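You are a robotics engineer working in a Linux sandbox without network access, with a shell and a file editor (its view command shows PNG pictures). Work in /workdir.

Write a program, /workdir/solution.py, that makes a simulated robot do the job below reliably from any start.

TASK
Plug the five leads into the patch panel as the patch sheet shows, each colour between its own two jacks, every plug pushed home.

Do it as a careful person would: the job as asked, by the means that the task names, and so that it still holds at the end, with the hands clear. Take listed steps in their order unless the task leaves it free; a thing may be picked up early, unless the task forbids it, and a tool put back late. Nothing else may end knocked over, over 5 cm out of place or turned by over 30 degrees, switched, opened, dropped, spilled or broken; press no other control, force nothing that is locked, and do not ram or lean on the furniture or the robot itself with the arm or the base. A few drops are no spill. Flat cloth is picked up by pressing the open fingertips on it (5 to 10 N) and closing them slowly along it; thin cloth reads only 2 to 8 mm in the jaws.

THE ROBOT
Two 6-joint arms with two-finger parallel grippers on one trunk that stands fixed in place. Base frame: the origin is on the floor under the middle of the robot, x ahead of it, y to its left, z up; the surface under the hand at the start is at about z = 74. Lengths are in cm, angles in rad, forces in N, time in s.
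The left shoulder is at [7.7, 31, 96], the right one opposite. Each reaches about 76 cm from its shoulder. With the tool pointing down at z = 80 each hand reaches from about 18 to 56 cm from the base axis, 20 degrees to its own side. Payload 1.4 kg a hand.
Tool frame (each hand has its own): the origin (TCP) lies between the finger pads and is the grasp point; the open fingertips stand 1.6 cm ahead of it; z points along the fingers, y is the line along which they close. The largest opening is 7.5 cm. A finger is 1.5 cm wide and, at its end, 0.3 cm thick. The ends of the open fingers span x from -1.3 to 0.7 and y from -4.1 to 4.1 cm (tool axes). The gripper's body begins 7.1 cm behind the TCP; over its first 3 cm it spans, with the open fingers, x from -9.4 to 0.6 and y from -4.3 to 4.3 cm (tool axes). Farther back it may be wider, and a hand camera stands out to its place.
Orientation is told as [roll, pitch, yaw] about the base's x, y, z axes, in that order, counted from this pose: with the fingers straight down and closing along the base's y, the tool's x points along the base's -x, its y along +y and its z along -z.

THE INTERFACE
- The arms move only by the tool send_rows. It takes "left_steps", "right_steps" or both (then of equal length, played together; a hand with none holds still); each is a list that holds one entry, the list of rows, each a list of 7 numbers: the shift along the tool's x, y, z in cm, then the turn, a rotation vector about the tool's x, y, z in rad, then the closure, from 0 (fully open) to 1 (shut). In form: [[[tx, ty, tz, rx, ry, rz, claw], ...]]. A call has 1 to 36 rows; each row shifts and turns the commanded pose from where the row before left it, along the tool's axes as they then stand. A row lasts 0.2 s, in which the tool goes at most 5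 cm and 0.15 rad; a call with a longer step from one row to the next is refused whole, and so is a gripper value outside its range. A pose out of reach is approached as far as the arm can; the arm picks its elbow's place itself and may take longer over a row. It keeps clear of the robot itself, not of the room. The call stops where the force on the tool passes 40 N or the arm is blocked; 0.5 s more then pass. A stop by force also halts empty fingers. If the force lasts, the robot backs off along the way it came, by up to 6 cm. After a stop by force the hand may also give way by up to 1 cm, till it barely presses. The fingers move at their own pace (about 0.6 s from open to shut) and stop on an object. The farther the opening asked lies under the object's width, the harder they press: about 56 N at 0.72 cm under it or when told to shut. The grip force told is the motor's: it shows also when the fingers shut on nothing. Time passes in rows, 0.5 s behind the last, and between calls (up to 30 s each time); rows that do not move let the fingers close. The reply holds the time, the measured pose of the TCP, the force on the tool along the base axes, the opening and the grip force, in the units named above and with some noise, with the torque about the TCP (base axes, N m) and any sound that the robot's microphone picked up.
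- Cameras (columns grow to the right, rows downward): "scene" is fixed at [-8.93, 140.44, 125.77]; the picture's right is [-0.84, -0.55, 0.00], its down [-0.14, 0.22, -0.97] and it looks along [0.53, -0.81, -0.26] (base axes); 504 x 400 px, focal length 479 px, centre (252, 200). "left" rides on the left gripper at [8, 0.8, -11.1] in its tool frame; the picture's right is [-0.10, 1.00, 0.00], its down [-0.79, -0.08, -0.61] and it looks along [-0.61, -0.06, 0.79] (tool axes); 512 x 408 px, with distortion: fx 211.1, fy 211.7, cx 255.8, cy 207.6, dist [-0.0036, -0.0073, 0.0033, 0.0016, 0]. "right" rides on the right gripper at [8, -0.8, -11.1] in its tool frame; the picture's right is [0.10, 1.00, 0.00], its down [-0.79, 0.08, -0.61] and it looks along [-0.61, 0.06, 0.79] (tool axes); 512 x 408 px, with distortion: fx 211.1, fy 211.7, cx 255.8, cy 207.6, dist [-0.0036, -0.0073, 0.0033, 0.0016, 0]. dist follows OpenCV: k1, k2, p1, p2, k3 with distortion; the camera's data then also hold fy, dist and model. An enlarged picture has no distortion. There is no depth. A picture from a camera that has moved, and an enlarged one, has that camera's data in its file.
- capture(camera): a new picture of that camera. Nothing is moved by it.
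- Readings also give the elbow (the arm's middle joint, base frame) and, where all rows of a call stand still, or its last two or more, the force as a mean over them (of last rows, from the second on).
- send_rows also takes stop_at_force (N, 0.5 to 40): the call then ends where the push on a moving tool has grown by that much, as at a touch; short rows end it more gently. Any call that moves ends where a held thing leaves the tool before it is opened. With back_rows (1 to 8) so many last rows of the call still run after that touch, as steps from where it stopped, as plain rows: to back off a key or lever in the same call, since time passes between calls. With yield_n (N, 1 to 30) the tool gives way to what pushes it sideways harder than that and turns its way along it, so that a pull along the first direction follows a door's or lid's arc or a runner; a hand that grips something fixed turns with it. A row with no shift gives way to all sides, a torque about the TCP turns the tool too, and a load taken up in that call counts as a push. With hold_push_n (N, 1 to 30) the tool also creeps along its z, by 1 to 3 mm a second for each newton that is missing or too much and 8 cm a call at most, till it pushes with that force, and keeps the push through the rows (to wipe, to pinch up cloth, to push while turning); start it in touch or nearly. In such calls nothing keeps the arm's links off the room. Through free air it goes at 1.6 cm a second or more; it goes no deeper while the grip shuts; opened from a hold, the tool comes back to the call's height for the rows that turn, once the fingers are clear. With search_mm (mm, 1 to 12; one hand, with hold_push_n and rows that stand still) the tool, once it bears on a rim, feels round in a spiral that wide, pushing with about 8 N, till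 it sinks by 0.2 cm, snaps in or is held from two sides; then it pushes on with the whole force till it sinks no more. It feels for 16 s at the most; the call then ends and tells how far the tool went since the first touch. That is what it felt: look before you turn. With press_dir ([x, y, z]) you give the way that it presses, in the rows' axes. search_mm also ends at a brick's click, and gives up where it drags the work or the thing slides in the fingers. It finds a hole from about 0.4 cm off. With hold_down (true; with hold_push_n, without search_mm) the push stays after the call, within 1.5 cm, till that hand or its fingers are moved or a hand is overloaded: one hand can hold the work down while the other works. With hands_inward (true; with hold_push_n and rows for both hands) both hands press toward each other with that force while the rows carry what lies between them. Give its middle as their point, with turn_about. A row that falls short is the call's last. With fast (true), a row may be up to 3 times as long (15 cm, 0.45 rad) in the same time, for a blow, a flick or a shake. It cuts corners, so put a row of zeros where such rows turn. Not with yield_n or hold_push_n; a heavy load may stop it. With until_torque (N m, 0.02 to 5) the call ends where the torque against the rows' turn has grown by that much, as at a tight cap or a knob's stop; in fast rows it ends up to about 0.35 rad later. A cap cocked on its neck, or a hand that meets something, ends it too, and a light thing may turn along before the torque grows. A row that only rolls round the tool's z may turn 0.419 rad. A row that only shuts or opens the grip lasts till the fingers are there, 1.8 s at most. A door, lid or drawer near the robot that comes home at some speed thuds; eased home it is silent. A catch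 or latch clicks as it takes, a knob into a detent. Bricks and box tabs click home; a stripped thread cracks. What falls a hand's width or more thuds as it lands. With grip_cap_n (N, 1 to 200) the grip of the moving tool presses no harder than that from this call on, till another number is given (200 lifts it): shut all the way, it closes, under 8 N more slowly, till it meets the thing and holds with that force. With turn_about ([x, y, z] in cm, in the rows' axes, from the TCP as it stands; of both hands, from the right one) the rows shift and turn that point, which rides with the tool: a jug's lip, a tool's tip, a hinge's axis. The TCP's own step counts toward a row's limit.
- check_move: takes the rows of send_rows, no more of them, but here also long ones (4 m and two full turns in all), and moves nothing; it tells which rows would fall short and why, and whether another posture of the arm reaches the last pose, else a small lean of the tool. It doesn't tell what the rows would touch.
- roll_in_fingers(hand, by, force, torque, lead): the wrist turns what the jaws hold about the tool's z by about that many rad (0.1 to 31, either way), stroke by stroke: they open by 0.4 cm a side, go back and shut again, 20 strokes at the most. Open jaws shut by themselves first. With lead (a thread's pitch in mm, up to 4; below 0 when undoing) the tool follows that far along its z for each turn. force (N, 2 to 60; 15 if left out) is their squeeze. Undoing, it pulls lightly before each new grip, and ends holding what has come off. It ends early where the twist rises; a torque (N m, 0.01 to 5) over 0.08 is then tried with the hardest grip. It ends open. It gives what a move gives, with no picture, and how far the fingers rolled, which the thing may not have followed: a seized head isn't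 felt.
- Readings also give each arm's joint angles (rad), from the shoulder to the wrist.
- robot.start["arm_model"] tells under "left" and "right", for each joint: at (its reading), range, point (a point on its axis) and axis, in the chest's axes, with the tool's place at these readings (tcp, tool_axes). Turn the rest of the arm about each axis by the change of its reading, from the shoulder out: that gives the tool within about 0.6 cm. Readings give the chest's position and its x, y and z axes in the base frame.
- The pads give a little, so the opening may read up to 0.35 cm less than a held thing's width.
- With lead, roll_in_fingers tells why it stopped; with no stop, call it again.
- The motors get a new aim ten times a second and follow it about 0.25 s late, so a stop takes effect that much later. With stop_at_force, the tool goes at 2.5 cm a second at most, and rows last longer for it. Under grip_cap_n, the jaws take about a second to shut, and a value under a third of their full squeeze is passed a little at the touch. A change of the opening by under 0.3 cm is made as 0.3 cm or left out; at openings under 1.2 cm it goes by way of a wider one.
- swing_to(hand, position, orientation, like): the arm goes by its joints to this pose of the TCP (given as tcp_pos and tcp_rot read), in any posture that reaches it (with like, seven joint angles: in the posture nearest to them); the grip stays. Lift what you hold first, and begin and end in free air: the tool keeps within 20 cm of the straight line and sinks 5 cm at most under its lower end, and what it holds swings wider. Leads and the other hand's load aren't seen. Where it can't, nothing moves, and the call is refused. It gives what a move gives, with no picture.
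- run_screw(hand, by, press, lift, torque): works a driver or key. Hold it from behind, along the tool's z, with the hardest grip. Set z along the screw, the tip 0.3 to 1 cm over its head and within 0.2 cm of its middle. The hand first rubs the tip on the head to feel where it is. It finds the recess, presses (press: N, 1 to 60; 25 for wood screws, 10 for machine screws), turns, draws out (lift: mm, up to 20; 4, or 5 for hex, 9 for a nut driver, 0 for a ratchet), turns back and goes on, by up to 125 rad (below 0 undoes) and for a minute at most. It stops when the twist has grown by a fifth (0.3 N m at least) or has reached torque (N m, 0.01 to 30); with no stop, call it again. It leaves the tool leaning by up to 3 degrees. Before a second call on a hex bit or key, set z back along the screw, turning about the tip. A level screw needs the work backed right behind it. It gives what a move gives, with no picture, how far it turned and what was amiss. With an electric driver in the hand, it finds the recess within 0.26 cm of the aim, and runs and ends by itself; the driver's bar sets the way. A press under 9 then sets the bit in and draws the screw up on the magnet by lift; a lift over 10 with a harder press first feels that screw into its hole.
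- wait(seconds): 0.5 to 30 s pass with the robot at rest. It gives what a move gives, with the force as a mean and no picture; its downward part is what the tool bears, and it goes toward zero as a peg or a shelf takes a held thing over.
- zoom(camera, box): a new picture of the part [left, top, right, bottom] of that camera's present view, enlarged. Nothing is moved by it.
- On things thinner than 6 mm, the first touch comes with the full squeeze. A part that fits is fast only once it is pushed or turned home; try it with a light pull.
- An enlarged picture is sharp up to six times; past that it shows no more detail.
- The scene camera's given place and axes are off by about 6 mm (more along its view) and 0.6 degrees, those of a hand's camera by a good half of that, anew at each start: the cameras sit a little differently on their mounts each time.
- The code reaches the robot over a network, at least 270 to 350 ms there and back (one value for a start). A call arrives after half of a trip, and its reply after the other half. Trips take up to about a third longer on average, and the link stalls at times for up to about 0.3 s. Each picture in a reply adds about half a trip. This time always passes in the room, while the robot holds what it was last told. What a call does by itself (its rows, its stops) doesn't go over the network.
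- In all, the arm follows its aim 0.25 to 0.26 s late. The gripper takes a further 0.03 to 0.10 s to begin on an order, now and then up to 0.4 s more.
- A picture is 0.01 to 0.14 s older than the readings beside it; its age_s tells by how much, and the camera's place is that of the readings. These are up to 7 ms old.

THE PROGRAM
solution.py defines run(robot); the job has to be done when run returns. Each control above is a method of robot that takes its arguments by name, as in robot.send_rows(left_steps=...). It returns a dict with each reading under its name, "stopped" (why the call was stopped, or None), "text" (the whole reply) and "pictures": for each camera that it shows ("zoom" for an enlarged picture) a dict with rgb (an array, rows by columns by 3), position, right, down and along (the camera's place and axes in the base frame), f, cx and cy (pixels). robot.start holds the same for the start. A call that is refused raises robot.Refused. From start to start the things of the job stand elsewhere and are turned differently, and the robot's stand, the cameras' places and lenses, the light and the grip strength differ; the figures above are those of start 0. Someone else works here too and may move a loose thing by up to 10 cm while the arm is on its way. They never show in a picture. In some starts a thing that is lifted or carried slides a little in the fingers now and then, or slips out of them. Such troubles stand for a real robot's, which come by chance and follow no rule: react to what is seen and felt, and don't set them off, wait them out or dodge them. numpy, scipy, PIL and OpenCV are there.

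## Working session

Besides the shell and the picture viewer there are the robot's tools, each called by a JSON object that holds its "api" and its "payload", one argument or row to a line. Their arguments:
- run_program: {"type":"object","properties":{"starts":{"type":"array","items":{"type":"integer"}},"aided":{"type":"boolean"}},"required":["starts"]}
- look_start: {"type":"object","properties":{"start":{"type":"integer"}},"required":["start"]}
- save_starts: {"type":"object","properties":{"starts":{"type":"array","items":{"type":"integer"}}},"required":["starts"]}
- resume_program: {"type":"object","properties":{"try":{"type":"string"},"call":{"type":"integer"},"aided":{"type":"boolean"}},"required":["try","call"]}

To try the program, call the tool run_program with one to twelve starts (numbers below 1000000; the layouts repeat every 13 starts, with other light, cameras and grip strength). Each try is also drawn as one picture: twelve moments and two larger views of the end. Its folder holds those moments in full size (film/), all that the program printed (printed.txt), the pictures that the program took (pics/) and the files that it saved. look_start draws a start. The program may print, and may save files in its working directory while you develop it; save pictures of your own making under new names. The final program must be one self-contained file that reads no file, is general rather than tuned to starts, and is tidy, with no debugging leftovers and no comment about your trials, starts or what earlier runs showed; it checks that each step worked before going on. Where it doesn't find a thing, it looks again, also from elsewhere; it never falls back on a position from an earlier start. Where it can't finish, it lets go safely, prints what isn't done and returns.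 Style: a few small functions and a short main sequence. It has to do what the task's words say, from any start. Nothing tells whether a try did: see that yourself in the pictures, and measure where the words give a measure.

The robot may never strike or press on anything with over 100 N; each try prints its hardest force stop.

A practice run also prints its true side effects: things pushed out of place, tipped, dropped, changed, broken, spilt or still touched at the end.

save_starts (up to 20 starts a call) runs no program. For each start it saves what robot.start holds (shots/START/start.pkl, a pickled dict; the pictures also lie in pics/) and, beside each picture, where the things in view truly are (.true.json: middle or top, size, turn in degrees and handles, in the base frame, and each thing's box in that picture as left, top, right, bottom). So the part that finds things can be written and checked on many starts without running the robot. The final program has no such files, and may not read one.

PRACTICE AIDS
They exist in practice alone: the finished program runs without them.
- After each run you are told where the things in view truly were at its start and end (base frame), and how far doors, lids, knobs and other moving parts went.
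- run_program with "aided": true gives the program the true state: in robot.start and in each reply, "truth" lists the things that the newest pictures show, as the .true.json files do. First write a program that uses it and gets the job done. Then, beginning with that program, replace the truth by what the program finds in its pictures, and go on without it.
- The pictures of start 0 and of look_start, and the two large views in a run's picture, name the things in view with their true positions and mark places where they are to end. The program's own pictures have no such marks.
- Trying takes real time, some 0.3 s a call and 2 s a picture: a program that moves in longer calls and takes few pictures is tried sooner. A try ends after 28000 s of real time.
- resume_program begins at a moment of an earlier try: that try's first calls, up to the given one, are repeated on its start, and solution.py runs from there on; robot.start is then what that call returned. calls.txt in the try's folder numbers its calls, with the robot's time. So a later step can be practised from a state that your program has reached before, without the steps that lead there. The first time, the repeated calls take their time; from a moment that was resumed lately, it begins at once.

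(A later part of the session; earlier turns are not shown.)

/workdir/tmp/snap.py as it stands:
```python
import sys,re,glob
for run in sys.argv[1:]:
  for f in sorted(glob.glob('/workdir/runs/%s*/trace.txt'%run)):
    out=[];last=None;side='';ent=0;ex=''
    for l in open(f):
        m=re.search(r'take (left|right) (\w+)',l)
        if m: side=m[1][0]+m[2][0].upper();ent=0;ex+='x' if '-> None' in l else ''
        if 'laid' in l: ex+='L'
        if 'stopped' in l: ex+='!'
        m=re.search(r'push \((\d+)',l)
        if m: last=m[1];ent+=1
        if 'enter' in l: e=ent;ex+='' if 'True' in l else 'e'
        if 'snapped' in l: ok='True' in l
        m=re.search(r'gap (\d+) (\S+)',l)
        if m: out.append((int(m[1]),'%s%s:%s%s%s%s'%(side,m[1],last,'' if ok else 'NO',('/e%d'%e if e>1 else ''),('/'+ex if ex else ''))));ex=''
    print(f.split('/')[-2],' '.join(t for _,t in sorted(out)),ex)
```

```bash
cd /workdir && cat dev/act.py; cat dev/dbg.py
```

```text
PANEL_BOX = np.array([[-0.7, -24.9, -1], [10.7, 24.9, 11.5]])
SHEET_BOX = np.array([[16.0, -23.0, -1], [40.0, 23.0, 38.0]])
PLUG_BOX = np.array([[-4.0, -0.65, -0.65], [0.0, 0.65, 0.65]])
JACK_VIEWS = [(34, 2, 94, 0, -0.6, 0), (38, 0, 86, 0, -0.75, 0), (38, 14, 88, -0.2, -0.7, -0.5),
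              (36, -2, 88, 0.2, -0.7, 0.35), (38, 8, 97, 0.3, -0.4, 0), (36, 2, 97, -0.3, -0.4, 0),
              (33, 20, 96, 0, -0.5, -0.6), (41, 10, 83, 0, -0.7, 0)]
TABLE_VIEWS = [(35, 6, 94, 0, 0, 0), (38, 32, 94, 0, 0, 0), (46, 38, 92, 0, -0.25, 0),
               (28, 32, 90, 0, 0.15, 0), (29, 6, 90, 0, 0.15, 0), (40, 14, 90, 0, 0, -0.5)]
REST = (26, 46, 100, 0, -0.3, 0)
HOVER, CRUISE = 8.0, 92.0
OPENINGS = [2.5, 3.2, 2.0]


def hold_on(pitch, yaw=0.0):
    """The tool's pose in the frame of a plug that it holds."""
    axes = tool_axes(0, pitch, yaw)
    return frame([-0.5, 0, 0] - axes @ GRIP, axes)


PLUGGING_HOLDS = [hold_on(-0.7), hold_on(-0.55)]
OTHER_HOLDS = [hold_on(-0.35), hold_on(-0.05), hold_on(-0.1, np.pi), hold_on(-0.4, np.pi), hold_on(-0.7, np.pi)]


def hand_points():
    """Points on the nearly shut hand and its camera, in the tool's frame."""
    backs = np.r_[np.arange(-1.6, 7, 0.6), 8.5, 10, 13, 16]
    fronts = np.interp(backs, [-1.6, 0, 2, 4, 5.6], [-0.6, -1.6, -3.4, -5.8, -9.6])
    sides = np.interp(backs, [-1.6, 0, 2, 4, 5], [1.4, 1.6, 2.3, 3.6, 4.5])
    body = [(x, y, -back) for back, front, side in zip(backs, fronts, sides)
            for x in np.linspace(front, 0.7, 6) for y in (-side, 0, side)]
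    return np.array(body + list(product((5.7, 10.3), (-3, 0, 3), (-9, -13.4))))


HAND = hand_points()


class Unfinished(Exception):
    pass


class Job:
    """What is known: the panel's place, the wiring, the state of the jacks, the loose plugs and the grasps tried."""

    def __init__(self, robot):
        self.arms = [Arm(robot, side) for side in HANDS]
        self.panel = panel_frame(48, 5, 0)
        self.wiring, self.filled, self.home, self.lying, self.grasps = {}, {}, set(), {}, []

    def boxes(self, margin=0.0):
        return [PANEL_BOX, SHEET_BOX] + [PLUG_BOX + JACKS[jack] + [[-margin], [margin]] for jack in self.filled]

    def seat(self, jack, roll=0.0):
        """The frame of a plug that is home in this jack."""
        return self.panel @ frame(JACKS[jack] - [COLLAR, 0, 0], turn([roll, 0, 0]))

    def viewpoint(self, arm, spot):
        x, y, z, roll, pitch, yaw = spot
        return tool_pose([x, self.panel[1, 3] + arm.sign * y, z, arm.sign * roll, pitch, arm.sign * yaw])

    def allows(self, arm, *poses):
        """Whether the arm reaches these poses with its hand clear of the table, the panel and the robot."""
        for pose in poses:
            points = apply(pose, HAND)
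            local = apply(np.linalg.inv(self.panel), points)
            if points[:, 2].min() < TABLE - 0.5 or (points[:, 0] < 13.5).any():
                return False
            if any(((local > low) & (local < high)).all(1).any() for low, high in self.boxes()):
                return False
        return all(arm.solve(pose)[1] for pose in poses)

    def tried(self, plug, arm=None, hold=None):
        """How often a plug has been reached for at this place, in all or with this arm and hold."""
        return sum(distance(p, plug) < 1.5 and (arm is None or a is arm and h is hold) for p, a, h in self.grasps)

    def undone(self):
        return [colour for colour in COLOURS if colour not in self.wiring or not self.home.issuperset(self.wiring[colour])]


def distance(a, b):
    return np.linalg.norm(a[:3, 3] - b[:3, 3])


def raised(pose, by):
    return frame(UP * by) @ pose


def drawn(seat, by):
    return seat @ frame([-by, 0, 0])


def rest(arm):
    x, y, z, *angles = REST
    goal = tool_pose([x, arm.sign * y, z, *angles])
    if distance(arm.pose(), goal) > 3:
        arm.move(raised(arm.pose(), max(CRUISE - arm.pose()[2, 3], 0)), goal)


def travel(job, arm, goal, opening=7.5):
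    """Take the empty hand over everything to this pose, with the other arm out of the way."""
    rest(job.arms[arm is job.arms[0]])
    arm.opening, ends = opening, [arm.pose(), goal]
    far = np.linalg.norm(ends[0][:2, 3] - goal[:2, 3]) > 9
    return arm.move(*[raised(end, CRUISE - end[2, 3]) for end in ends if far and end[2, 3] < CRUISE - 1], goal)


def learn_geometry(job):
    """Find the panel and calibrate both arms on its jacks and on their own fingertips."""
    sightings = []
    for arm in job.arms:
        count = 0
        for spot in JACK_VIEWS:
            rest(job.arms[arm is job.arms[0]])
            arm.move(job.viewpoint(arm, spot))
            view = arm.look()
            jacks, pixels = sight_jacks(view, job.panel, 4.5 if sightings else 99)
            if len(jacks) > (5 if sightings else 9):
                sightings.append((view, jacks, pixels))
                count += 1
                if count < 3:
                    job.panel = calibrate(job.arms, sightings, job.panel)
        if count < 4:
            raise Unfinished("the panel's jacks were not found")
        for spot in [(30, 12, 86, 0, 0, 0), (31, 20, 88, 0, 0, 0), (30, 4, 87, 0, 0, 0.3)]:
            arm.move(job.viewpoint(arm, spot))
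            view = arm.look(apply(arm.pose(), OPEN_TIPS), 20)
            arm.grey, pixels = np.median(view.rgb[:len(view.rgb) // 2].reshape(-1, 3), 0), sight_fingertips(view)
            if pixels is not None:
                sightings.append((view, None, pixels))
                break
        job.panel = calibrate(job.arms, sightings, job.panel)


def read_sheet(job):
    plane = job.panel @ frame([30, 0, 23])
    for spot, arm in product([(36, 0, 103, 0, -1.35, 0), (32, 6, 106, 0, -1.3, -0.1)], job.arms[::-1]):
        travel(job, arm, job.viewpoint(arm, spot))
        view = arm.look(apply(plane, [[0, -24, 12], [0, 24, -2]]), 5)
        for least in (0.8, 0.75, 0.7, 0.65, 0.6):
            job.wiring = wiring_in(view, plane, least) or {}
            if job.wiring:
                return
    raise Unfinished("the patch sheet could not be read")


def plugs_in_view(job, view, colour):
    """The loose plugs of this colour in a wide picture that an enlarged one confirms."""
    found, checked, boxes = [], [], job.boxes(0.4)
    loose = 2 - list(job.filled.values()).count(colour)
    for guess in spot_plugs(view, colour, job.panel, boxes)[:6]:
        if len(found) < loose and all(distance(guess, other) > 1.3 for other in checked + found):
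            plug, quality = fit_either_way(view.arm.look(guess[:3, 3], 28), colour, guess)
            checked.append(guess)
            if quality > 0.72 and job.tried(plug) < 6 and in_sight(view, plug[None, :3, 3], job.panel, boxes)[0]:
                found += [plug] * all(distance(plug, other) > 1.3 for other in found)
    return found


def table_views(job, colour=None):
    """Arms and poses to look at the table from, those that face where this colour was last seen first."""
    views = [(arm, job.viewpoint(arm, spot)) for arm in job.arms[::-1] for spot in TABLE_VIEWS]
    if colour not in job.lying:
        return views[:3] + views[6:9] + views[9:] + views[3:6]
    last = np.mean([plug[:2, 3] for plug in job.lying[colour]], 0)
    return sorted(views, key=lambda view: np.linalg.norm((apply(view[1], [-2, 0, 18])[:2] - last) * [1, 0.6]))


def survey(job):
    """Look over the table till a plug of each colour has been seen; the colours from the middle outward."""
    for arm, pose in table_views(job):
        missing = [colour for colour in COLOURS if colour not in job.lying]
        if missing:
            travel(job, arm, pose)
            view = arm.look()
            found = {colour: plugs_in_view(job, view, colour) for colour in missing}
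            job.lying.update({colour: plugs for colour, plugs in found.items() if plugs})
    away = {colour: np.mean([abs(plug[1, 3] - job.panel[1, 3]) for plug in plugs]) for colour, plugs in job.lying.items()}
    return sorted(COLOURS, key=lambda colour: away.get(colour, np.inf))


def find_plugs(job, colour):
    for arm, pose in table_views(job, colour):
        travel(job, arm, pose)
        plugs = plugs_in_view(job, arm.look(), colour)
        if plugs:
            job.lying[colour] = plugs
            return plugs
    return []


def level(plug):
    """Where to grip a plug: as it lies, but with the fingertips no deeper than the table."""
    x, y, z = plug[:3, 3]
    return plug_frame(x, y, max(z, TABLE + RADIUS + 0.03), yaw_of(plug))


def can_take(job, arm, plug, hold):
    pose = level(plug) @ hold
    return job.tried(plug, arm, hold) < 2 and job.allows(arm, pose, raised(pose, HOVER), drawn(level(plug), -0.7) @ hold)


def roll_for(job, arm, hold, jack):
    """The least roll about the plug's axis with which the arm can push it into this jack, or None."""
    for roll in sorted(np.arange(-0.6, 0.65, 0.15), key=abs):
        seat = job.seat(jack, roll)
        if job.allows(arm, seat @ hold, drawn(seat, 3) @ hold, drawn(seat, 8) @ hold):
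            if arm.solve(drawn(seat, -5) @ hold)[1]:
                return roll


def ways_in(job, jacks):
    """Each (arm, hold, jack, roll) by which a plug can be put into one of these jacks."""
    ways = [(arm, hold, jack, roll_for(job, arm, hold, jack)) for hold, arm, jack in product(PLUGGING_HOLDS, job.arms, jacks)]
    return [way for way in ways if way[3] is not None]


def direct_plans(job, plugs, ways):
    """Each (plug, way) that takes a plug straight from where it lies to a jack, the easiest first."""
    def cost(plan):
        plug, (arm, hold, jack, roll) = plan
        stretch = max(0.9 - arm.solve(level(plug) @ hold)[0][2], 0)
        awkward = 15 * abs(roll) + 8 * (hold is not PLUGGING_HOLDS[0]) + 20 * stretch + 15 * job.tried(plug, arm, hold)
        return distance(plug, job.seat(jack)) + awkward + 2 * min(plug[0, 3], 32)

    return sorted([(plug, way) for plug, way in product(plugs, ways) if can_take(job, way[0], plug, way[1])], key=cost)


def good_places(job, colour, ways):
    """Places from which a plug can go straight to a jack, each with a cost for crowding and for lack of leeway."""
    takers = {arm: hold for arm, hold, _, _ in ways[::-1]}
    partners = [job.seat(jack) for jack in job.filled if job.filled[jack] == colour]
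    clutter = [drawn(job.seat(jack), by) for jack in job.filled for by in (8, 16)]
    clutter += [drawn(other, by) for c in job.lying if c != colour for other in job.lying[c] for by in (0, 7, 14)]
    places = []
    for x, y in product((-19, -15, -11), range(-36, 37, 4)):
        fan = [job.panel @ plug_frame(x, y, RADIUS + 0.1, yaw) for yaw in np.arange(-2.1, 2.2, 0.3)]
        usable = [any(can_take(job, arm, place, hold) for arm, hold in takers.items()) for place in fan]
        crowd = sum(8 * np.exp(-np.sum((fan[0][:2, 3] - other[:2, 3]) ** 2) / 40) for other in clutter)
        for i in range(3, len(fan) - 3):
            if all(usable[i - 1:i + 2]) and all(distance(drawn(fan[i], 5), partner) < 32 for partner in partners):
                places.append((crowd + 10 * usable[i - 3:i + 4].count(False), fan[i]))
    return places


def best_place(job, arm, hold, plug, places):
    """The cost of the best of these places that the arm can bring the plug to, and that place."""
    costs = [cost + 0.5 * distance(place, plug) + 6 * abs(wrap(yaw_of(place) - yaw_of(plug))) for cost, place in places]
    return next(((costs[i], places[i][1]) for i in np.argsort(costs) if can_take(job, arm, places[i][1], hold)), (np.inf, None))


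def holds_plug(arm):
    return 1.15 < arm.width < 1.6


def let_go(arm):
    arm.grip(2.3)
    arm.move(raised(arm.pose(), 3), raised(arm.pose(), 8), step=2)


def take(job, arm, colour, plug, hold, opening=None):
    """Grip a plug, guided by the hand's camera; the hold as it came out, or None."""
    opening = opening or OPENINGS[job.tried(plug) % len(OPENINGS)]
    job.grasps.append((plug, arm, hold))
    if not travel(job, arm, raised(level(plug) @ hold, HOVER), 4.5):
        return None
    for heights, least in (((5.5, 4), 0.55), ((3.5, 2.4, 1.2, 0), 0.4)):
        seen, quality = fit_closely(arm.look(plug[:3, 3], 45), colour, plug)
        if quality < least:
            return None
        plug, arm.opening = seen if quality > 0.55 else plug, opening
        for height in heights:
            arm.step_to(raised(level(plug) @ hold, height))
    arm.grip(0)
    if holds_plug(arm):
        return frame((np.linalg.inv(plug) @ arm.pose())[:3, 3] * [1, 0, 1], hold[:3, :3])
    let_go(arm)


def carry(job, arm, goal):
    """Bring the held plug round the front of the panel to this pose of the tool."""
    start = np.linalg.inv(job.panel) @ arm.pose()
    route = [raised(arm.pose(), max(82 - arm.pose()[2, 3], 0))]
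    if start[0, 3] > -9 and abs(start[1, 3]) > 24:
        corner = raised(start, 10 - start[2, 3])
        corner[:2, 3] = -11, np.clip(start[1, 3], -32, 32)
        route.append(job.panel @ corner)
    if np.linalg.norm(route[-1][:2, 3] - goal[:2, 3]) > 15 and route[-1][2, 3] < 83:
        route[-1] = raised(route[-1], 2)
    route.append(raised(goal, max(84.5 - goal[2, 3], 2)))
    return arm.move(*route, goal, step=2.5)


def lay_down(job, arm, colour, held, place):
    if place is not None and carry(job, arm, raised(place @ held, 2)):
        arm.step_to(raised(place @ held, 0.1))
    job.lying[colour] = [arm.pose() @ np.linalg.inv(held)]
    let_go(arm)


def relocate(job, colour, plugs, ways):
    """Move a plug that cannot go straight to a jack to where it can; False if no hand can take one."""
    grasps = [(arm, hold, plug) for plug, arm, hold in product(plugs, job.arms, PLUGGING_HOLDS + OTHER_HOLDS)
              if can_take(job, arm, plug, hold)]
    places = good_places(job, colour, ways) if grasps else []
    plans = [(*best_place(job, *grasp, places), *grasp) for grasp in grasps]
    plans = [(cost + 15 * job.tried(plug, arm, hold), place, arm, hold, plug) for cost, place, arm, hold, plug in plans if cost < np.inf]
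    if plans:
        _, place, arm, hold, plug = min(plans, key=lambda plan: plan[0])
        held = take(job, arm, colour, plug, hold)
        if held is not None:
            lay_down(job, arm, colour, held, place)
    return bool(plans)


def aim(arm, colour, seat, held):
    """The seat and the hold as a picture from close before the jack shows them."""
    view = arm.look(apply(arm.pose(), GRIP), 35)
    shift, _ = ring_shift(view, seat @ frame([COLLAR, 0, 0]), hole=True)
    near, far = (fit_plug(view, colour, view.tool @ np.linalg.inv(held), spread, flanks=False)
                 for spread in ([0.25, 0.15, 0.25, 0.01, 0.06], [0.7, 0.15, 0.4, 0.02, 0.2]))
    plug, quality = far if far[1] > near[1] + 0.06 else near
    return seat @ frame(shift), np.linalg.inv(plug) @ view.tool if quality > 0.55 else held


def short_of(arm, seat, held):
    return -(np.linalg.inv(seat) @ arm.pose() @ np.linalg.inv(held))[0, 3]


def push(arm, seat, held, slack, force, twist=0.0, spiral=0.0):
    """Push the held plug along the jack's axis; twisting keeps its shaft from wedging, a spiral feels for the hole."""
    depth, poses = min(0.3 - short_of(arm, seat, held), 0), []
    for share in np.linspace(0, 1, 25 if twist or spiral else 2):
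        aside = spiral * np.sin(0.5 * np.pi * share) * np.array([0, np.cos(6 * np.pi * share), np.sin(6 * np.pi * share)])
        plug = frame(aside + [depth, 0, 0], turn([twist * np.cos(4.5 * np.pi * share), 0, 0]))
        poses.append(arm.leaning(seat @ plug @ held, force * seat[:3, 0]) @ slack)
    return arm.send(poses + poses[-1:])


def enter(job, arm, colour, seat, held):
    """Bring the plug's tip into the jack; the seat, the hold and the slack of the command if it went in, else None."""
    for _ in range(2):
        arm.move(drawn(seat, 8) @ held)
        for out in (7, 6):
            arm.step_to(drawn(seat, out) @ held)
        before, (aimed, held) = held, aim(arm, colour, seat, held)
        if np.linalg.norm(apply(np.linalg.inv(held) , [5, 0, 0]) - apply(np.linalg.inv(before), [5, 0, 0])) < 0.9:
            break
    if not holds_plug(arm) or apply(aimed @ held, HAND)[:, 2].min() < TABLE or held[0, 3] > 0.3:
        return None
    for out in (5.2, 4.5, 3.9, 3.4):
        arm.step_to(drawn(aimed, out) @ held)
    line = aimed, held, np.linalg.inv(arm.read) @ arm.command
    for out in (2.8, 2.2):
        arm.step_to(drawn(aimed, out) @ held)
    for force, twist, spiral in [(4, 0, 0), (6, 0.1, 0), (4, 0, 0.8), (8, 0.1, 0)]:
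        if holds_plug(arm) and push(arm, *line, force, twist, spiral) and short_of(arm, aimed, held) < 1.9:
            return line
    push(arm, *line, 0)
    arm.move(drawn(seat, 4.5) @ held, drawn(seat, 8) @ held, step=1.5)


def drive_home(arm, seat, held, slack):
    """Push harder and harder till the jack snaps, then let go; whether it snapped."""
    for force in (10, 14, 18, 21, 24, 28, 32):
        if "snap" not in arm.heard and holds_plug(arm) and not push(arm, seat, held, slack, force, twist=0.12):
            slack = np.eye(4)
    push(arm, seat, held, slack, -1)
    let_go(arm)
    return "snap" in arm.heard


def plug_in(job, colour, plug, way, ways):
    arm, hold, jack, roll = way
    seat = job.seat(jack, roll)
    held = take(job, arm, colour, plug, hold)
    if held is None:
        return
    arm.heard = ""
    if carry(job, arm, drawn(seat, 8) @ held):
        for _ in range(3):
            line = enter(job, arm, colour, seat, held) if holds_plug(arm) else None
            if line:
                job.filled[jack] = colour
                return make_sure(job, jack, drive_home(arm, *line), arm)
    here = arm.pose() @ np.linalg.inv(held)
    place = best_place(job, arm, hold, here, good_places(job, colour, ways))[1] if arm.width > 0.2 else None
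    lay_down(job, arm, colour, held, place)


def gap_at(job, jack, first):
    """How far the plug in this jack stands from home, looked at from several sides if need be; see gap_in."""
    seat = job.seat(jack)
    for arm, aside in product(sorted(job.arms, key=lambda arm: arm is not first), (0, 4, -4)):
        pose = seat @ frame([-3, aside, 9]) @ PLUGGING_HOLDS[0]
        if job.allows(arm, pose):
            travel(job, arm, pose, 4.5)
            gap = gap_in(arm.look(seat[:3, 3], 35), job.filled[jack], seat)
            if gap is not None:
                return gap


def press_again(job, jack, gap, attempt):
    """Grip the plug that stands out of this jack anew and push it home; whether it snapped."""
    colour, seat, hold = job.filled.pop(jack), job.seat(jack), PLUGGING_HOLDS[0]
    arms = [arm for arm in job.arms if job.allows(arm, drawn(seat, gap) @ hold) and arm.solve(drawn(seat, -5) @ hold)[1]]
    job.filled[jack] = colour
    if not arms:
        return False
    arm = arms[attempt % len(arms)]
    held, arm.heard = take(job, arm, colour, drawn(seat, gap), hold, opening=2.2), ""
    return held is not None and drive_home(arm, seat, held, np.eye(4))


def make_sure(job, jack, snapped, arm):
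    """See that the plug in this jack is home, and press it again if not; note the jack as empty if it is gone."""
    job.home.discard(jack)
    for attempt in range(4):
        gap = gap_at(job, jack, arm)
        if snapped if gap is None else gap < (0.5 if snapped else 0.25 if attempt else -1):
            return job.home.add(jack)
        if gap == np.inf:
            return job.filled.pop(jack)
        snapped = attempt < 3 and press_again(job, jack, 1.0 if gap is None else gap, attempt)


def connect(job, colour):
    """Plug in whichever ends of this lead are still loose."""
    for _ in range(12):
        jacks = [jack for jack in job.wiring[colour] if jack not in job.filled]
        if not jacks:
            return job.lying.pop(colour, None)
        plugs, ways = find_plugs(job, colour), ways_in(job, jacks)
        plans = direct_plans(job, plugs, ways)
        if plans:
            plug_in(job, colour, *plans[0], ways)
        elif not relocate(job, colour, plugs, ways):
            return


def inspect(job):
    """Look at every filled jack once more, since work on one lead can pull at another."""
    for jack in sorted(job.filled, key=lambda jack: JACKS[jack, 1]):
        make_sure(job, jack, jack in job.home, job.arms[int(job.seat(jack)[1, 3] < 0)])


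def run(robot):
    job = Job(robot)
    try:
        learn_geometry(job)
        read_sheet(job)
        order = survey(job)
        for _ in range(3):
            for colour in order:
                connect(job, colour)
            inspect(job)
            if not job.undone():
                break
    except (Unfinished, robot.Refused) as reason:
        print("Stopped:", reason)
    for arm in job.arms:
        if arm.opening == 0:
            let_go(arm)
        rest(arm)
    for colour in job.undone():
        print(f"Not done: the {colour} lead is not plugged in at both ends.")


# ---- development hooks ----
import pickle, traceback, time
np.set_printoptions(precision=2, suppress=True, linewidth=200)
LOG=[];OUT=[];CTX=['start'];NOW=[0];JOB=[None]
def say(*a): OUT.append('%5.0f '%NOW[0]+' '.join(str(x) for x in a))
def fmt(v):
    if isinstance(v,np.ndarray) and v.shape==(4,4):
        if abs(v[2,2])>.5 and v[2,2]>0: return '<%.1f %.1f %.1f y%.0f r%.0f>'%(*v[:3,3],np.degrees(yaw_of(v)),np.degrees(np.arcsin(v[2,0])))
        return 'T'+str(spot_of(v))
    if isinstance(v,(list,tuple)): return '('+', '.join(fmt(x) for x in v)+')'
    if isinstance(v,Arm): return v.side
    if isinstance(v,(Job,View)): return ''
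    if isinstance(v,(float,np.floating)): return '%.2f'%v
    return str(v)
_look=Arm.look
def _l(self,*a,**k):
    v=_look(self,*a,**k)
    LOG.append(dict(tag=CTX[-1],t=NOW[0],jpg=cv2.imencode('.png',v.rgb)[1],f=v.f,centre=v.centre,pose=v.pose,tool=v.tool,side=self.side,grey=self.grey,panel=JOB[0].panel,filled=dict(JOB[0].filled),wide=not a));v.n=len(LOG)-1
    return v
Arm.look=_l
_send=Arm.send
def _s(self,poses,**o):
    ok=_send(self,poses,**o);r=self.reply;NOW[0]=r['time_s']
    odd={k:v for k,v in r.items() if k in('stopped','heard') and v or 'reach' in k}
    if odd or not ok: say('   !',self.side,CTX[-1],odd if odd else r['text'][-300:],spot_of(self.pose()))
    return ok
Arm.send=_s
def hook(name,show=None,quiet=False):
    f=globals()[name]
    def g(*a,**k):
        CTX.append(name)
        if not quiet and not show: say('>',name,fmt(a))
        r=f(*a,**k);CTX.pop()
        if show: show(r,*a,**k)
        elif not quiet: say('<',name,fmt(r))
        return r
    globals()[name]=g
def _mark(r,view,colour,guess,tag):
    d=np.linalg.inv(guess)@r[0];say('     '+tag,colour,'#%d'%view.n,fmt(r[0]),'q%.2f'%r[1],'d',d[:3,3],turn_of(d[:3,:3]));LOG[view.n].update(fit=r[0],guess=guess,colour=colour,q=r[1])
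hook('fit_plug',lambda r,view,colour,guess,*a,**k:_mark(r,view,colour,guess,'fit aim') if CTX[-1]=='aim' else 0)
hook('fit_closely',lambda r,view,colour,guess:_mark(r,view,colour,guess,'fit take'))
def _either(r,view,colour,guess):
    if 'spot_plugs' not in CTX: say('     verify',colour,'#%d'%view.n,fmt(r[0]),'q%.2f'%r[1]);LOG[view.n].update(fit=r[0],guess=guess,colour=colour,q=r[1])
hook('fit_either_way',_either)
hook('spot_plugs',lambda r,view,colour,*a:say('    wide #%d'%view.n,view.arm.side,colour,len(r),view.tool[:3,3]))
hook('ring_shift',lambda r,view,jack,hole:(say('     ring #%d'%view.n,r[0],'q%.2f'%r[1]) if hole else 0,LOG[view.n].update(jack=jack,shift=r[0])))
ST={}
def _state(arm,seat,held):
    d=np.linalg.inv(seat)@arm.pose()@np.linalg.inv(held);return '%s %s'%(d[:3,3],np.degrees(turn_of(d[:3,:3])).round(1))
hook('push',lambda r,arm,seat,held,slack,*a,**k:say('     push',a,r,_state(arm,seat,held),arm.reply[arm.side+'_force'],arm.width,'dev %.1f'%np.linalg.norm(arm.command[:3,3]-arm.read[:3,3])))
_step=Arm.step_to;STEPS=[]
def _st(self,pose):
    r=_step(self,pose)
    if CTX[-1] in('enter','take'): STEPS.append('%.2f,%.2f,%.2f'%tuple(self.pose()[:3,3]-pose[:3,3]))
    return r
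Arm.step_to=_st
def _steps(): say('     steps',' | '.join(STEPS));STEPS.clear()
hook('aim',quiet=True)
hook('take',lambda r,job,arm,colour,plug,hold,**k:(_steps(),say('   take',arm.side,colour,fmt(plug),'pitch,yaw',spot_of(hold)[4:],'->',None if r is None else r[:3,3]-hold[:3,3],arm.width)))
hook('carry',lambda r,job,arm,goal:say('   carry',r,fmt(goal),arm.width))
hook('enter',lambda r,*a:(_steps(),say('   enter',r is not None)))
hook('drive_home',lambda r,*a:say('   snapped',r))
hook('gap_in',lambda r,view,colour,seat:(LOG[view.n].update(colour=colour,fit=drawn(seat,r if r is not None and r<9 else 0)),say('     seen #%d'%view.n,colour,fmt(r))))
hook('gap_at',lambda r,job,jack,arm:say('   final' if 'inspect' in CTX else '   gap',jack,fmt(r)))
hook('direct_plans',lambda r,job,plugs,ways:say('  plans',len(r),'of ways',' '.join('%s%.2f:%d:%.2f'%(a.side[0],-spot_of(h)[4],j,ro) for a,h,j,ro in ways),'->',(r[0][1][0].side,int(r[0][1][2]),round(float(r[0][1][3]),2)) if r else None))
hook('lay_down',lambda r,job,arm,colour,held,place:say('   laid',fmt(place)))
hook('inspect',quiet=True);hook('press_again')
hook('learn_geometry',lambda r,job:[say('cal',np.degrees(a.error[:6]),a.error[6:9],np.degrees(a.error[9:12]),a.error[12:],job.panel[:2,3],a.grey) for a in job.arms])
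hook('read_sheet',lambda r,job:say('wiring',{c:[int(j) for j in v] for c,v in job.wiring.items()}))
hook('connect');hook('survey');hook('find_plugs',quiet=True);hook('plugs_in_view',quiet=True)
_init=Job.__init__
def _i(self,robot): _init(self,robot);JOB[0]=self
Job.__init__=_i
_run=run
def run(robot):
    try: _run(robot)
    except Exception: say(traceback.format_exc());print(traceback.format_exc()[-600:])
    finally:
        open('trace.txt','w').write('\n'.join(OUT)+'\n');pickle.dump(LOG,open('log.pkl','wb'))
    print('home',len(JOB[0].home))
```

```bash
cd /workdir && python3 tmp/snap.py 016; grep -n -B14 -A14 "push (4, 0, 0.8)" runs/016_start3/trace.txt | cut -c1-330 | head -120
```

```text
016_start2 lY0:18 lR1:18 rW2:14 lG3:14/e2 lB5:14 lG6:18/e2 lY7:18/e2/L rR8:14 rW9:14 lB10:14/e2 
016_start3 lY0:14/e7/e lR1:14/e2 rW2:14 lG3:14 lB5:14 lG6:14/e2 rY7:14/e2 rR8:14/e4 lW9:18 lB10:14 
016_start5 lY0:10/e2 lR1:14 rW2:14 lG3:18 lB5:14 lG6:14 rY7:18/e6/e rR8:18/e2 rW9:14/e2 lB10:14/e2 
016_start6 lY0:21/e2 lR1:10/e2 lW2:14/e2 lG3:14/e2 lB5:14/e2 lG6:10/e2 lY7:10/e2/L rR8:14 rW9:18 lB10:14 
114-  355     wide #57 right red 4 [ 45.69 -34.15  92.95]
115-  355      verify red #58 <57.1 -31.3 74.7 y-6 r-4> q0.99
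116-  355      verify red #59 <56.5 -36.0 74.7 y-6 r-4> q0.99
117-  355   plans 6 of ways l0.70:1:0.00 l0.70:8:0.00 r0.70:1:0.30 r0.70:8:0.00 l0.55:1:0.00 r0.55:1:0.30 -> ('right', 8, 0.0)
118-  363      fit take red #60 <57.1 -31.3 74.7 y-6 r-5> q0.99 d [ 0.03  0.06 -0.  ] [ 0.    0.03 -0.  ]
119-  366      fit take red #61 <56.8 -31.3 74.7 y-6 r-6> q0.90 d [-0.27 -0.02 -0.01] [-0.  0.  0.]
120-  373      steps -0.12,-0.03,-0.23 | -0.05,0.03,0.17 | 0.06,0.00,-0.02 | -0.12,-0.02,-0.11 | -0.07,-0.01,0.13 | 0.05,-0.06,-0.04
121-  373    take right red <57.1 -31.3 74.7 y-6 r-4> pitch,yaw [-0.7  0. ] -> [-0.02 -0.   -0.11] 1.36
122-  380    carry True T[36.47  5.5  78.32  0.   -0.7  -0.  ] 1.36
123-  384      ring #62 [ 0.   -0.07 -0.04] q0.84
124-  384      fit aim red #62 <39.7 5.4 77.4 y-0 r-4> q0.93 d [ 0.02 -0.03 -0.39] [-0.    0.08  0.  ]
125-  384      fit aim red #62 <39.7 5.4 77.4 y-0 r-4> q0.93 d [ 0.04 -0.02 -0.4 ] [-0.    0.08  0.  ]
126-  394      push (4, 0, 0) True [-2.46 -0.1  -0.02] [-0.3  0.4  0.2] [-5.8, 0.4, 1.6] 1.35 dev 3.3
127-  400      push (6, 0.1, 0) True [-2.18 -0.13  0.15] [0.1 0.6 0.4] [-7.8, -2.1, 1.0] 1.35 dev 4.3
128:  406      push (4, 0, 0.8) True [-2.22 -0.01  0.12] [-1.4  0.5  0.1] [-6.8, -4.4, 0.8] 1.35 dev 3.5
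129-  412      push (8, 0.1, 0) True [-1.55 -0.14  0.31] [ 0.9 -0.2 -0.1] [-8.3, -2.9, 1.2] 1.35 dev 5.1
130-  412      steps -0.36,-0.18,-0.42 | 0.15,-0.00,0.17 | 0.09,0.00,-0.11 | -0.23,0.07,0.04 | 0.01,-0.12,-0.04 | 0.01,-0.01,0.08 | -0.05,0.04,-0.05 | -0.36,-0.03,-0.04
131-  412    enter True
132-  419      push (10,) True [-1.01 -0.18  0.36] [ 0.9  0.1 -0.2] [-12.1, -3.8, 0.9] 1.35 dev 6.5
133-  425    ! right push {'heard': 'snap'} [44.23  5.22 79.02  0.03 -0.78 -0.03]
134-  425      push (14,) True [-0.14 -0.23  0.45] [ 1.1 -0.4 -0.7] [-14.9, -3.4, 0.4] 1.35 dev 8.7
135-  427      push (-1,) True [-0.52 -0.04  0.38] [-0.3  1.1  0.4] [-2.8, -2.3, 2.6] 1.35 dev 0.7
136-  431    snapped True
137-  432      seen #63 red -0.08
138-  432    gap 8 -0.08
139-  437     wide #64 right red 1 [ 46.1  -34.11  92.5 ]
140-  437      verify red #65 <39.3 -21.6 74.8 y-50 r-2> q0.99
141-  437   plans 4 of ways l0.70:1:0.00 r0.70:1:0.30 l0.55:1:0.00 r0.55:1:0.30 -> ('left', 1, 0.0)
142-  448      fit take red #66 <39.4 -21.7 74.8 y-51 r-2> q0.99 d [ 0.18  0.08 -0.  ] [-0.   -0.01 -0.01]
--
232-  700     wide #90 right yellow 0 [ 45.66 -34.06  92.9 ]
233-  702     wide #91 right yellow 7 [ 37.96 -27.95  94.37]
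234-  702      verify yellow #92 <34.3 -13.4 74.8 y-67 r-3> q0.97
235-  702   plans 2 of ways l0.70:0:0.00 r0.70:0:0.60 l0.55:0:0.00 -> ('left', 0, 0.0)
236-  713      fit take yellow #93 <34.6 -13.4 74.8 y-68 r-2> q0.86 d [ 0.03  0.22 -0.  ] [-0.   -0.01 -0.01]
237-  716      fit take yellow #94 <34.7 -13.3 74.8 y-68 r-1> q0.79 d [-0.03  0.14 -0.  ] [ 0.   -0.01  0.  ]
238-  724      steps -0.06,-0.19,-0.12 | -0.07,-0.28,0.06 | -0.11,-0.15,-0.03 | 0.05,-0.10,0.03 | 0.24,-0.13,0.12 | 0.45,-0.49,0.68
239-  724    take left yellow <34.3 -13.4 74.8 y-67 r-3> pitch,yaw [-0.7  0. ] -> [0.57 0.   0.61] 1.32
240-  729    carry True T[37.07 23.   82.44  0.   -0.7  -0.  ] 1.32
241-  733      ring #95 [ 0.    0.12 -0.05] q0.83
242-  733      fit aim yellow #95 <39.7 23.0 80.9 y-0 r-1> q0.99 d [ 0.11  0.05 -0.15] [ 0.    0.02 -0.01]
243-  733      fit aim yellow #95 <39.7 23.0 80.9 y-1 r-0> q0.99 d [ 0.19  0.05 -0.18] [ 0.    0.01 -0.01]
244-  743      push (4, 0, 0) True [-2.89  0.13 -0.45] [ 0.6  1.2 -0.1] [-3.8, 0.0, 0.2] 1.32 dev 3.9
245-  749      push (6, 0.1, 0) True [-2.83  0.22 -0.37] [ 1.4  1.3 -0.2] [-5.6, -0.9, 0.5] 1.32 dev 5.5
246:  755      push (4, 0, 0.8) True [-2.87  0.33 -0.69] [-0.1  1.7 -0.9] [-2.5, -1.9, -0.8] 1.32 dev 4.2
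247-  761      push (8, 0.1, 0) True [-2.77  0.28 -0.26] [ 1.2  1.3 -0.2] [-8.6, -0.7, 2.1] 1.32 dev 6.9
248-  762      push (0,) True [-3.    0.16 -0.44] [ 0.9  1.8 -0.2] [-0.3, -0.3, 0.5] 1.32 dev 1.0
249-  765      steps -0.22,0.02,-0.13 | -0.01,0.03,0.15 | -0.03,-0.04,-0.00 | -0.07,0.01,-0.03 | -0.03,0.02,-0.05 | 0.16,-0.10,0.25 | -0.21,0.13,-0.09 | -0.73,0.15,-0.46
250-  765    enter False
251-  768      ring #96 [ 0.    0.09 -0.03] q0.81
252-  768      fit aim yellow #96 <39.5 23.0 80.9 y-0 r-1> q0.95 d [ 0.02  0.06 -0.12] [ 0.    0.02 -0.  ]
253-  768      fit aim yellow #96 <39.4 23.0 80.9 y-0 r-1> q0.93 d [-0.03  0.07 -0.1 ] [ 0.    0.02 -0.  ]
254-  778      push (4, 0, 0) True [-2.25  0.04  0.24] [0.1 0.1 0.1] [-2.7, 0.1, -1.1] 1.31 dev 3.2
255-  784      push (6, 0.1, 0) True [-1.13  0.06  0.32] [ 0.8 -0.8  0.1] [-2.9, -0.5, 0.5] 1.31 dev 4.4
256-  784      steps 0.19,-0.04,0.30 | -0.05,-0.04,0.06 | -0.01,-0.03,0.03 | -0.11,0.01,0.00 | 0.13,-0.04,0.09 | -0.06,0.02,0.02 | -0.09,0.03,0.01 | -0.60,0.03,0.09
257-  784    enter True
258-  790      push (10,) True [-0.39  0.14  0.37] [ 1.2 -0.2 -0.2] [-11.1, 0.2, 1.9] 1.31 dev 7.8
259-  796    ! left push {'heard': 'snap'} [45.3  23.14 83.    0.03 -0.72 -0.02]
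260-  796      push (14,) True [0.29 0.14 0.47] [ 1.3 -0.2 -0.4] [-14.4, -1.2, 4.3] 1.31 dev 10.9
```

{"api": "run_program", "payload": {
  "starts": [7,8,9,10,11,12]
}}

```text
start 7: the program ran to its end; ended at 766 s after 413 calls; force stops 0; side effects: none; picture: runs/017_start7/film.png
truly, at the start (base frame, cm): red patch lead middle [42.6, -38.0, 74.3]; red jack plug middle [54.2, -29.4, 74.7], turned -63.0 degrees; red jack plug middle [56.4, -33.7, 74.7], turned -63.0 degrees; yellow patch lead middle [42.6, -49.1, 73.9]; yellow jack plug middle [54.2, -40.8, 74.7], turned -63.0 degrees; yellow jack plug middle [56.4, -45.1, 74.7], turned -63.0 degrees; green patch lead middle [42.7, 49.9, 74.3]; green jack plug middle [56.6, 46.2, 74.7], turned -114.0 degrees; green jack plug middle [54.6, 41.8, 74.7], turned -114.0 degrees; blue patch lead middle [26.6, 39.1, 74.3]; blue jack plug middle [40.7, 35.9, 74.7], turned -112.0 degrees; blue jack plug middle [38.8, 31.5, 74.7], turned -112.0 degrees; white patch lead middle [43.7, 9.0, 74.3]; white jack plug middle [38.3, 22.4, 74.7], turned 13.0 degrees; white jack plug middle [43.0, 23.4, 74.7], turned 13.0 degrees
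truly, at the end (base frame, cm): red patch lead middle [34.6, 11.7, 76.4]; red jack plug middle [47.1, 5.7, 77.8], turned -90.0 degrees; red jack plug middle [47.1, 16.2, 81.2], turned -90.0 degrees; yellow patch lead middle [34.2, 18.2, 77.6]; yellow jack plug middle [47.1, 12.7, 77.8], turned -90.0 degrees; yellow jack plug middle [47.1, 23.2, 81.2], turned -90.0 degrees; green patch lead middle [35.0, 10.7, 77.5]; green jack plug middle [47.1, 2.2, 81.2], turned -91.0 degrees; green jack plug middle [47.1, 19.7, 77.8], turned -90.0 degrees; blue patch lead middle [33.7, -11.4, 76.9]; blue jack plug middle [47.1, -11.8, 81.2], turned -90.0 degrees; blue jack plug middle [47.1, -8.3, 77.8], turned -90.0 degrees; white patch lead middle [36.7, 1.9, 76.2]; white jack plug middle [47.1, 9.2, 81.2], turned -90.0 degrees; white jack plug middle [47.1, -1.3, 77.8], turned -90.0 degrees
home 10

start 8: the program ran to its end; ended at 895 s after 467 calls; force stops 0; side effects: none; picture: runs/017_start8/film.png
truly, at the start (base frame, cm): red patch lead middle [27.1, -9.7, 74.4]; red jack plug middle [39.9, -16.2, 74.7], turned -126.0 degrees; red jack plug middle [36.8, -20.3, 74.7], turned -126.0 degrees; yellow patch lead middle [43.2, -37.4, 74.3]; yellow jack plug middle [57.2, -40.7, 74.7], turned -113.0 degrees; yellow jack plug middle [55.3, -45.2, 74.7], turned -113.0 degrees; green patch lead middle [48.6, 41.3, 74.3]; green jack plug middle [58.4, 51.9, 74.7], turned -55.0 degrees; green jack plug middle [61.3, 48.1, 74.7], turned -53.0 degrees; blue patch lead middle [39.8, 41.3, 74.6]; blue jack plug middle [53.7, 38.3, 74.7], turned -111.0 degrees; blue jack plug middle [52.7, 34.6, 74.7], turned -113.0 degrees; white patch lead middle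 [31.7, 0.2, 74.7]; white jack plug middle [37.3, 13.0, 74.7], turned 162.0 degrees; white jack plug middle [39.4, 11.8, 74.9], turned 139.0 degrees
truly, at the end (base frame, cm): red patch lead middle [34.6, 8.5, 77.1]; red jack plug middle [47.0, 5.7, 77.8], turned -90.0 degrees; red jack plug middle [47.1, 16.2, 81.2], turned -90.0 degrees; yellow patch lead middle [33.3, 18.0, 77.5]; yellow jack plug middle [47.1, 23.2, 81.2], turned -90.0 degrees; yellow jack plug middle [47.1, 12.7, 77.8], turned -90.0 degrees; green patch lead middle [35.2, 10.5, 77.1]; green jack plug middle [47.1, 2.2, 81.2], turned -90.0 degrees; green jack plug middle [47.1, 19.7, 77.8], turned -90.0 degrees; blue patch lead middle [33.5, -10.1, 77.0]; blue jack plug middle [47.1, -11.8, 81.2], turned -90.0 degrees; blue jack plug middle [47.1, -8.3, 77.8], turned -90.0 degrees; white patch lead middle [34.7, 5.4, 76.7]; white jack plug middle [47.1, 9.2, 81.2], turned 90.0 degrees; white jack plug middle [47.1, -1.3, 77.8], turned 89.0 degrees
home 10

start 9: the program ran to its end; ended at 1661 s after 874 calls; force stops 2, the hardest at 44 N; side effects: none; picture: runs/017_start9/film.png
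truly, at the start (base frame, cm): red patch lead middle [43.9, -22.7, 74.3]; red jack plug middle [56.2, -30.2, 74.7], turned -112.0 degrees; yellow patch lead middle [30.3, -36.7, 74.3]; yellow jack plug middle [44.6, -37.7, 74.7], turned -103.0 degrees; yellow jack plug middle [43.5, -42.3, 74.7], turned -103.0 degrees; green patch lead middle [29.1, 46.5, 74.3]; green jack plug middle [43.5, 46.2, 74.7], turned -100.0 degrees; green jack plug middle [42.7, 41.5, 74.7], turned -100.0 degrees; blue patch lead middle [28.1, 33.9, 74.3]; blue jack plug middle [42.5, 34.5, 74.7], turned -98.0 degrees; blue jack plug middle [41.9, 29.7, 74.7], turned -98.0 degrees; white patch lead middle [30.4, 10.4, 74.3]; white jack plug middle [24.5, 23.5, 74.7], turned 15.0 degrees; white jack plug middle [29.1, 24.8, 74.7], turned 15.0 degrees
truly, at the end (base frame, cm): red patch lead middle [33.7, 5.1, 76.8]; red jack plug middle [45.6, 7.0, 83.7], turned -87.0 degrees; red jack plug middle [47.1, 5.7, 77.8], turned -90.0 degrees; yellow patch lead middle [34.4, 18.8, 77.1]; yellow jack plug middle [47.1, 12.7, 77.8], turned -90.0 degrees; yellow jack plug middle [47.1, 23.2, 81.2], turned -90.0 degrees; green patch lead middle [35.3, 10.5, 77.0]; green jack plug middle [47.1, 2.2, 81.2], turned -90.0 degrees; green jack plug middle [47.1, 19.7, 77.8], turned -90.0 degrees; blue patch lead middle [43.2, -1.3, 80.9]; blue jack plug middle [47.1, -11.8, 81.2], turned -90.0 degrees; blue jack plug middle [47.1, -8.3, 77.8], turned -90.0 degrees; white patch lead middle [35.0, 3.3, 76.7]; white jack plug middle [47.1, -1.3, 77.8], turned -90.0 degrees; white jack plug middle [47.1, 9.2, 81.2], turned -90.0 degrees
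Not done: the red lead is not plugged in at both ends.
home 9

start 10: the program ran to its end; ended at 795 s after 426 calls; force stops 0; side effects: none; picture: runs/017_start10/film.png
truly, at the start (base frame, cm): red patch lead middle [45.0, -33.1, 74.3]; red jack plug middle [59.3, -34.4, 74.7], turned -85.0 degrees; yellow patch lead middle [37.8, -45.5, 74.3]; yellow jack plug middle [48.9, -36.4, 74.8], turned -60.0 degrees; yellow jack plug middle [51.3, -40.7, 74.7], turned -61.0 degrees; green patch lead middle [44.5, 50.4, 74.3]; green jack plug middle [58.9, 49.6, 74.7], turned -103.0 degrees; green jack plug middle [57.8, 44.9, 74.7], turned -103.0 degrees; blue patch lead middle [26.3, 28.4, 74.3]; blue jack plug middle [38.6, 35.8, 74.7], turned -69.0 degrees; blue jack plug middle [40.4, 31.4, 74.7], turned -69.0 degrees; white patch lead middle [31.3, -9.5, 74.3]; white jack plug middle [29.1, 4.7, 74.7], turned -1.0 degrees; white jack plug middle [33.9, 4.6, 74.7], turned -1.0 degrees
truly, at the end (base frame, cm): red patch lead middle [34.2, 10.6, 77.1]; red jack plug middle [47.1, 5.7, 77.8], turned -90.0 degrees; red jack plug middle [47.1, 16.2, 81.2], turned -90.0 degrees; yellow patch lead middle [33.9, 17.7, 78.4]; yellow jack plug middle [47.1, 12.7, 77.8], turned -90.0 degrees; yellow jack plug middle [47.1, 23.2, 81.2], turned -90.0 degrees; green patch lead middle [35.2, 10.7, 77.2]; green jack plug middle [47.1, 2.2, 81.2], turned -90.0 degrees; green jack plug middle [47.1, 19.7, 77.8], turned -90.0 degrees; blue patch lead middle [33.6, -11.3, 77.0]; blue jack plug middle [47.1, -11.8, 81.2], turned -90.0 degrees; blue jack plug middle [47.1, -8.3, 77.8], turned -90.0 degrees; white patch lead middle [34.4,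 4.7, 76.4]; white jack plug middle [47.1, -1.3, 77.8], turned -90.0 degrees; white jack plug middle [47.1, 9.2, 81.2], turned -90.0 degrees
home 10

start 11: the program ran to its end; ended at 810 s after 422 calls; force stops 0; side effects: none; picture: runs/017_start11/film.png
truly, at the start (base frame, cm): red patch lead middle [42.6, -28.3, 74.3]; red jack plug middle [56.8, -31.0, 74.7], turned -91.0 degrees; yellow patch lead middle [42.3, -47.7, 74.3]; yellow jack plug middle [55.2, -41.5, 74.7], turned -73.0 degrees; yellow jack plug middle [56.6, -46.1, 74.7], turned -73.0 degrees; green patch lead middle [34.4, 53.6, 74.3]; green jack plug middle [48.7, 52.2, 74.7], turned -105.0 degrees; green jack plug middle [47.5, 47.5, 74.7], turned -105.0 degrees; blue patch lead middle [27.6, 36.3, 74.3]; blue jack plug middle [42.0, 37.9, 74.7], turned -93.0 degrees; blue jack plug middle [41.7, 33.1, 74.7], turned -93.0 degrees; white patch lead middle [26.4, 9.4, 74.3]; white jack plug middle [28.9, 23.6, 74.7], turned -19.0 degrees; white jack plug middle [33.4, 22.0, 74.7], turned -19.0 degrees
truly, at the end (base frame, cm): red patch lead middle [34.2, 10.6, 77.2]; red jack plug middle [47.1, 5.7, 77.8], turned -90.0 degrees; red jack plug middle [47.1, 16.2, 81.2], turned -90.0 degrees; yellow patch lead middle [34.0, 17.8, 78.4]; yellow jack plug middle [47.1, 12.7, 77.8], turned -90.0 degrees; yellow jack plug middle [47.1, 23.2, 81.2], turned -90.0 degrees; green patch lead middle [35.2, 10.7, 77.3]; green jack plug middle [47.1, 2.2, 81.2], turned -90.0 degrees; green jack plug middle [47.1, 19.7, 77.8], turned -90.0 degrees; blue patch lead middle [33.6, -11.3, 77.0]; blue jack plug middle [47.1, -11.8, 81.2], turned -90.0 degrees; blue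 jack plug middle [47.1, -8.3, 77.8], turned -90.0 degrees; white patch lead middle [34.7, 4.1, 76.5]; white jack plug middle [47.1, -1.3, 77.8], turned -90.0 degrees; white jack plug middle [47.1, 9.2, 81.2], turned -90.0 degrees
home 10

start 12: the program ran to its end; ended at 802 s after 427 calls; force stops 0; side effects: none; picture: runs/017_start12/film.png
truly, at the start (base frame, cm): red patch lead middle [27.2, -24.4, 74.3]; red jack plug middle [37.9, -14.8, 74.7], turned -57.0 degrees; red jack plug middle [40.5, -18.9, 74.7], turned -57.0 degrees; yellow patch lead middle [43.2, -30.9, 74.3]; yellow jack plug middle [57.2, -34.3, 74.7], turned -94.0 degrees; green patch lead middle [32.4, 42.5, 74.3]; green jack plug middle [46.2, 46.5, 74.7], turned -83.0 degrees; green jack plug middle [46.7, 41.7, 74.7], turned -83.0 degrees; blue patch lead middle [45.4, 39.5, 74.3]; blue jack plug middle [59.7, 42.6, 74.7], turned -106.0 degrees; blue jack plug middle [58.3, 38.0, 74.7], turned -106.0 degrees; white patch lead middle [42.2, 11.1, 74.3]; white jack plug middle [33.4, 22.4, 74.7], turned 30.0 degrees; white jack plug middle [37.5, 24.8, 74.7], turned 30.0 degrees
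truly, at the end (base frame, cm): red patch lead middle [34.9, 13.1, 76.8]; red jack plug middle [47.1, 5.7, 77.8], turned -90.0 degrees; red jack plug middle [47.1, 16.2, 81.2], turned -90.0 degrees; yellow patch lead middle [34.3, 16.9, 77.1]; yellow jack plug middle [47.1, 12.7, 77.8], turned -90.0 degrees; yellow jack plug middle [47.1, 23.2, 81.2], turned -90.0 degrees; green patch lead middle [34.9, 10.7, 77.8]; green jack plug middle [47.1, 2.2, 81.2], turned -90.0 degrees; green jack plug middle [47.0, 19.7, 77.8], turned -90.0 degrees; blue patch lead middle [36.7, -16.3, 77.4]; blue jack plug middle [47.0, -11.8, 81.2], turned -91.0 degrees; blue jack plug middle [47.1, -8.3, 77.8], turned -90.0 degrees; white patch lead middle [38.7, 1.7, 76.0]; white jack plug middle [47.1, 9.2, 81.2], turned -90.0 degrees; white jack plug middle [47.1, -1.3, 77.8], turned -90.0 degrees
home 10
```

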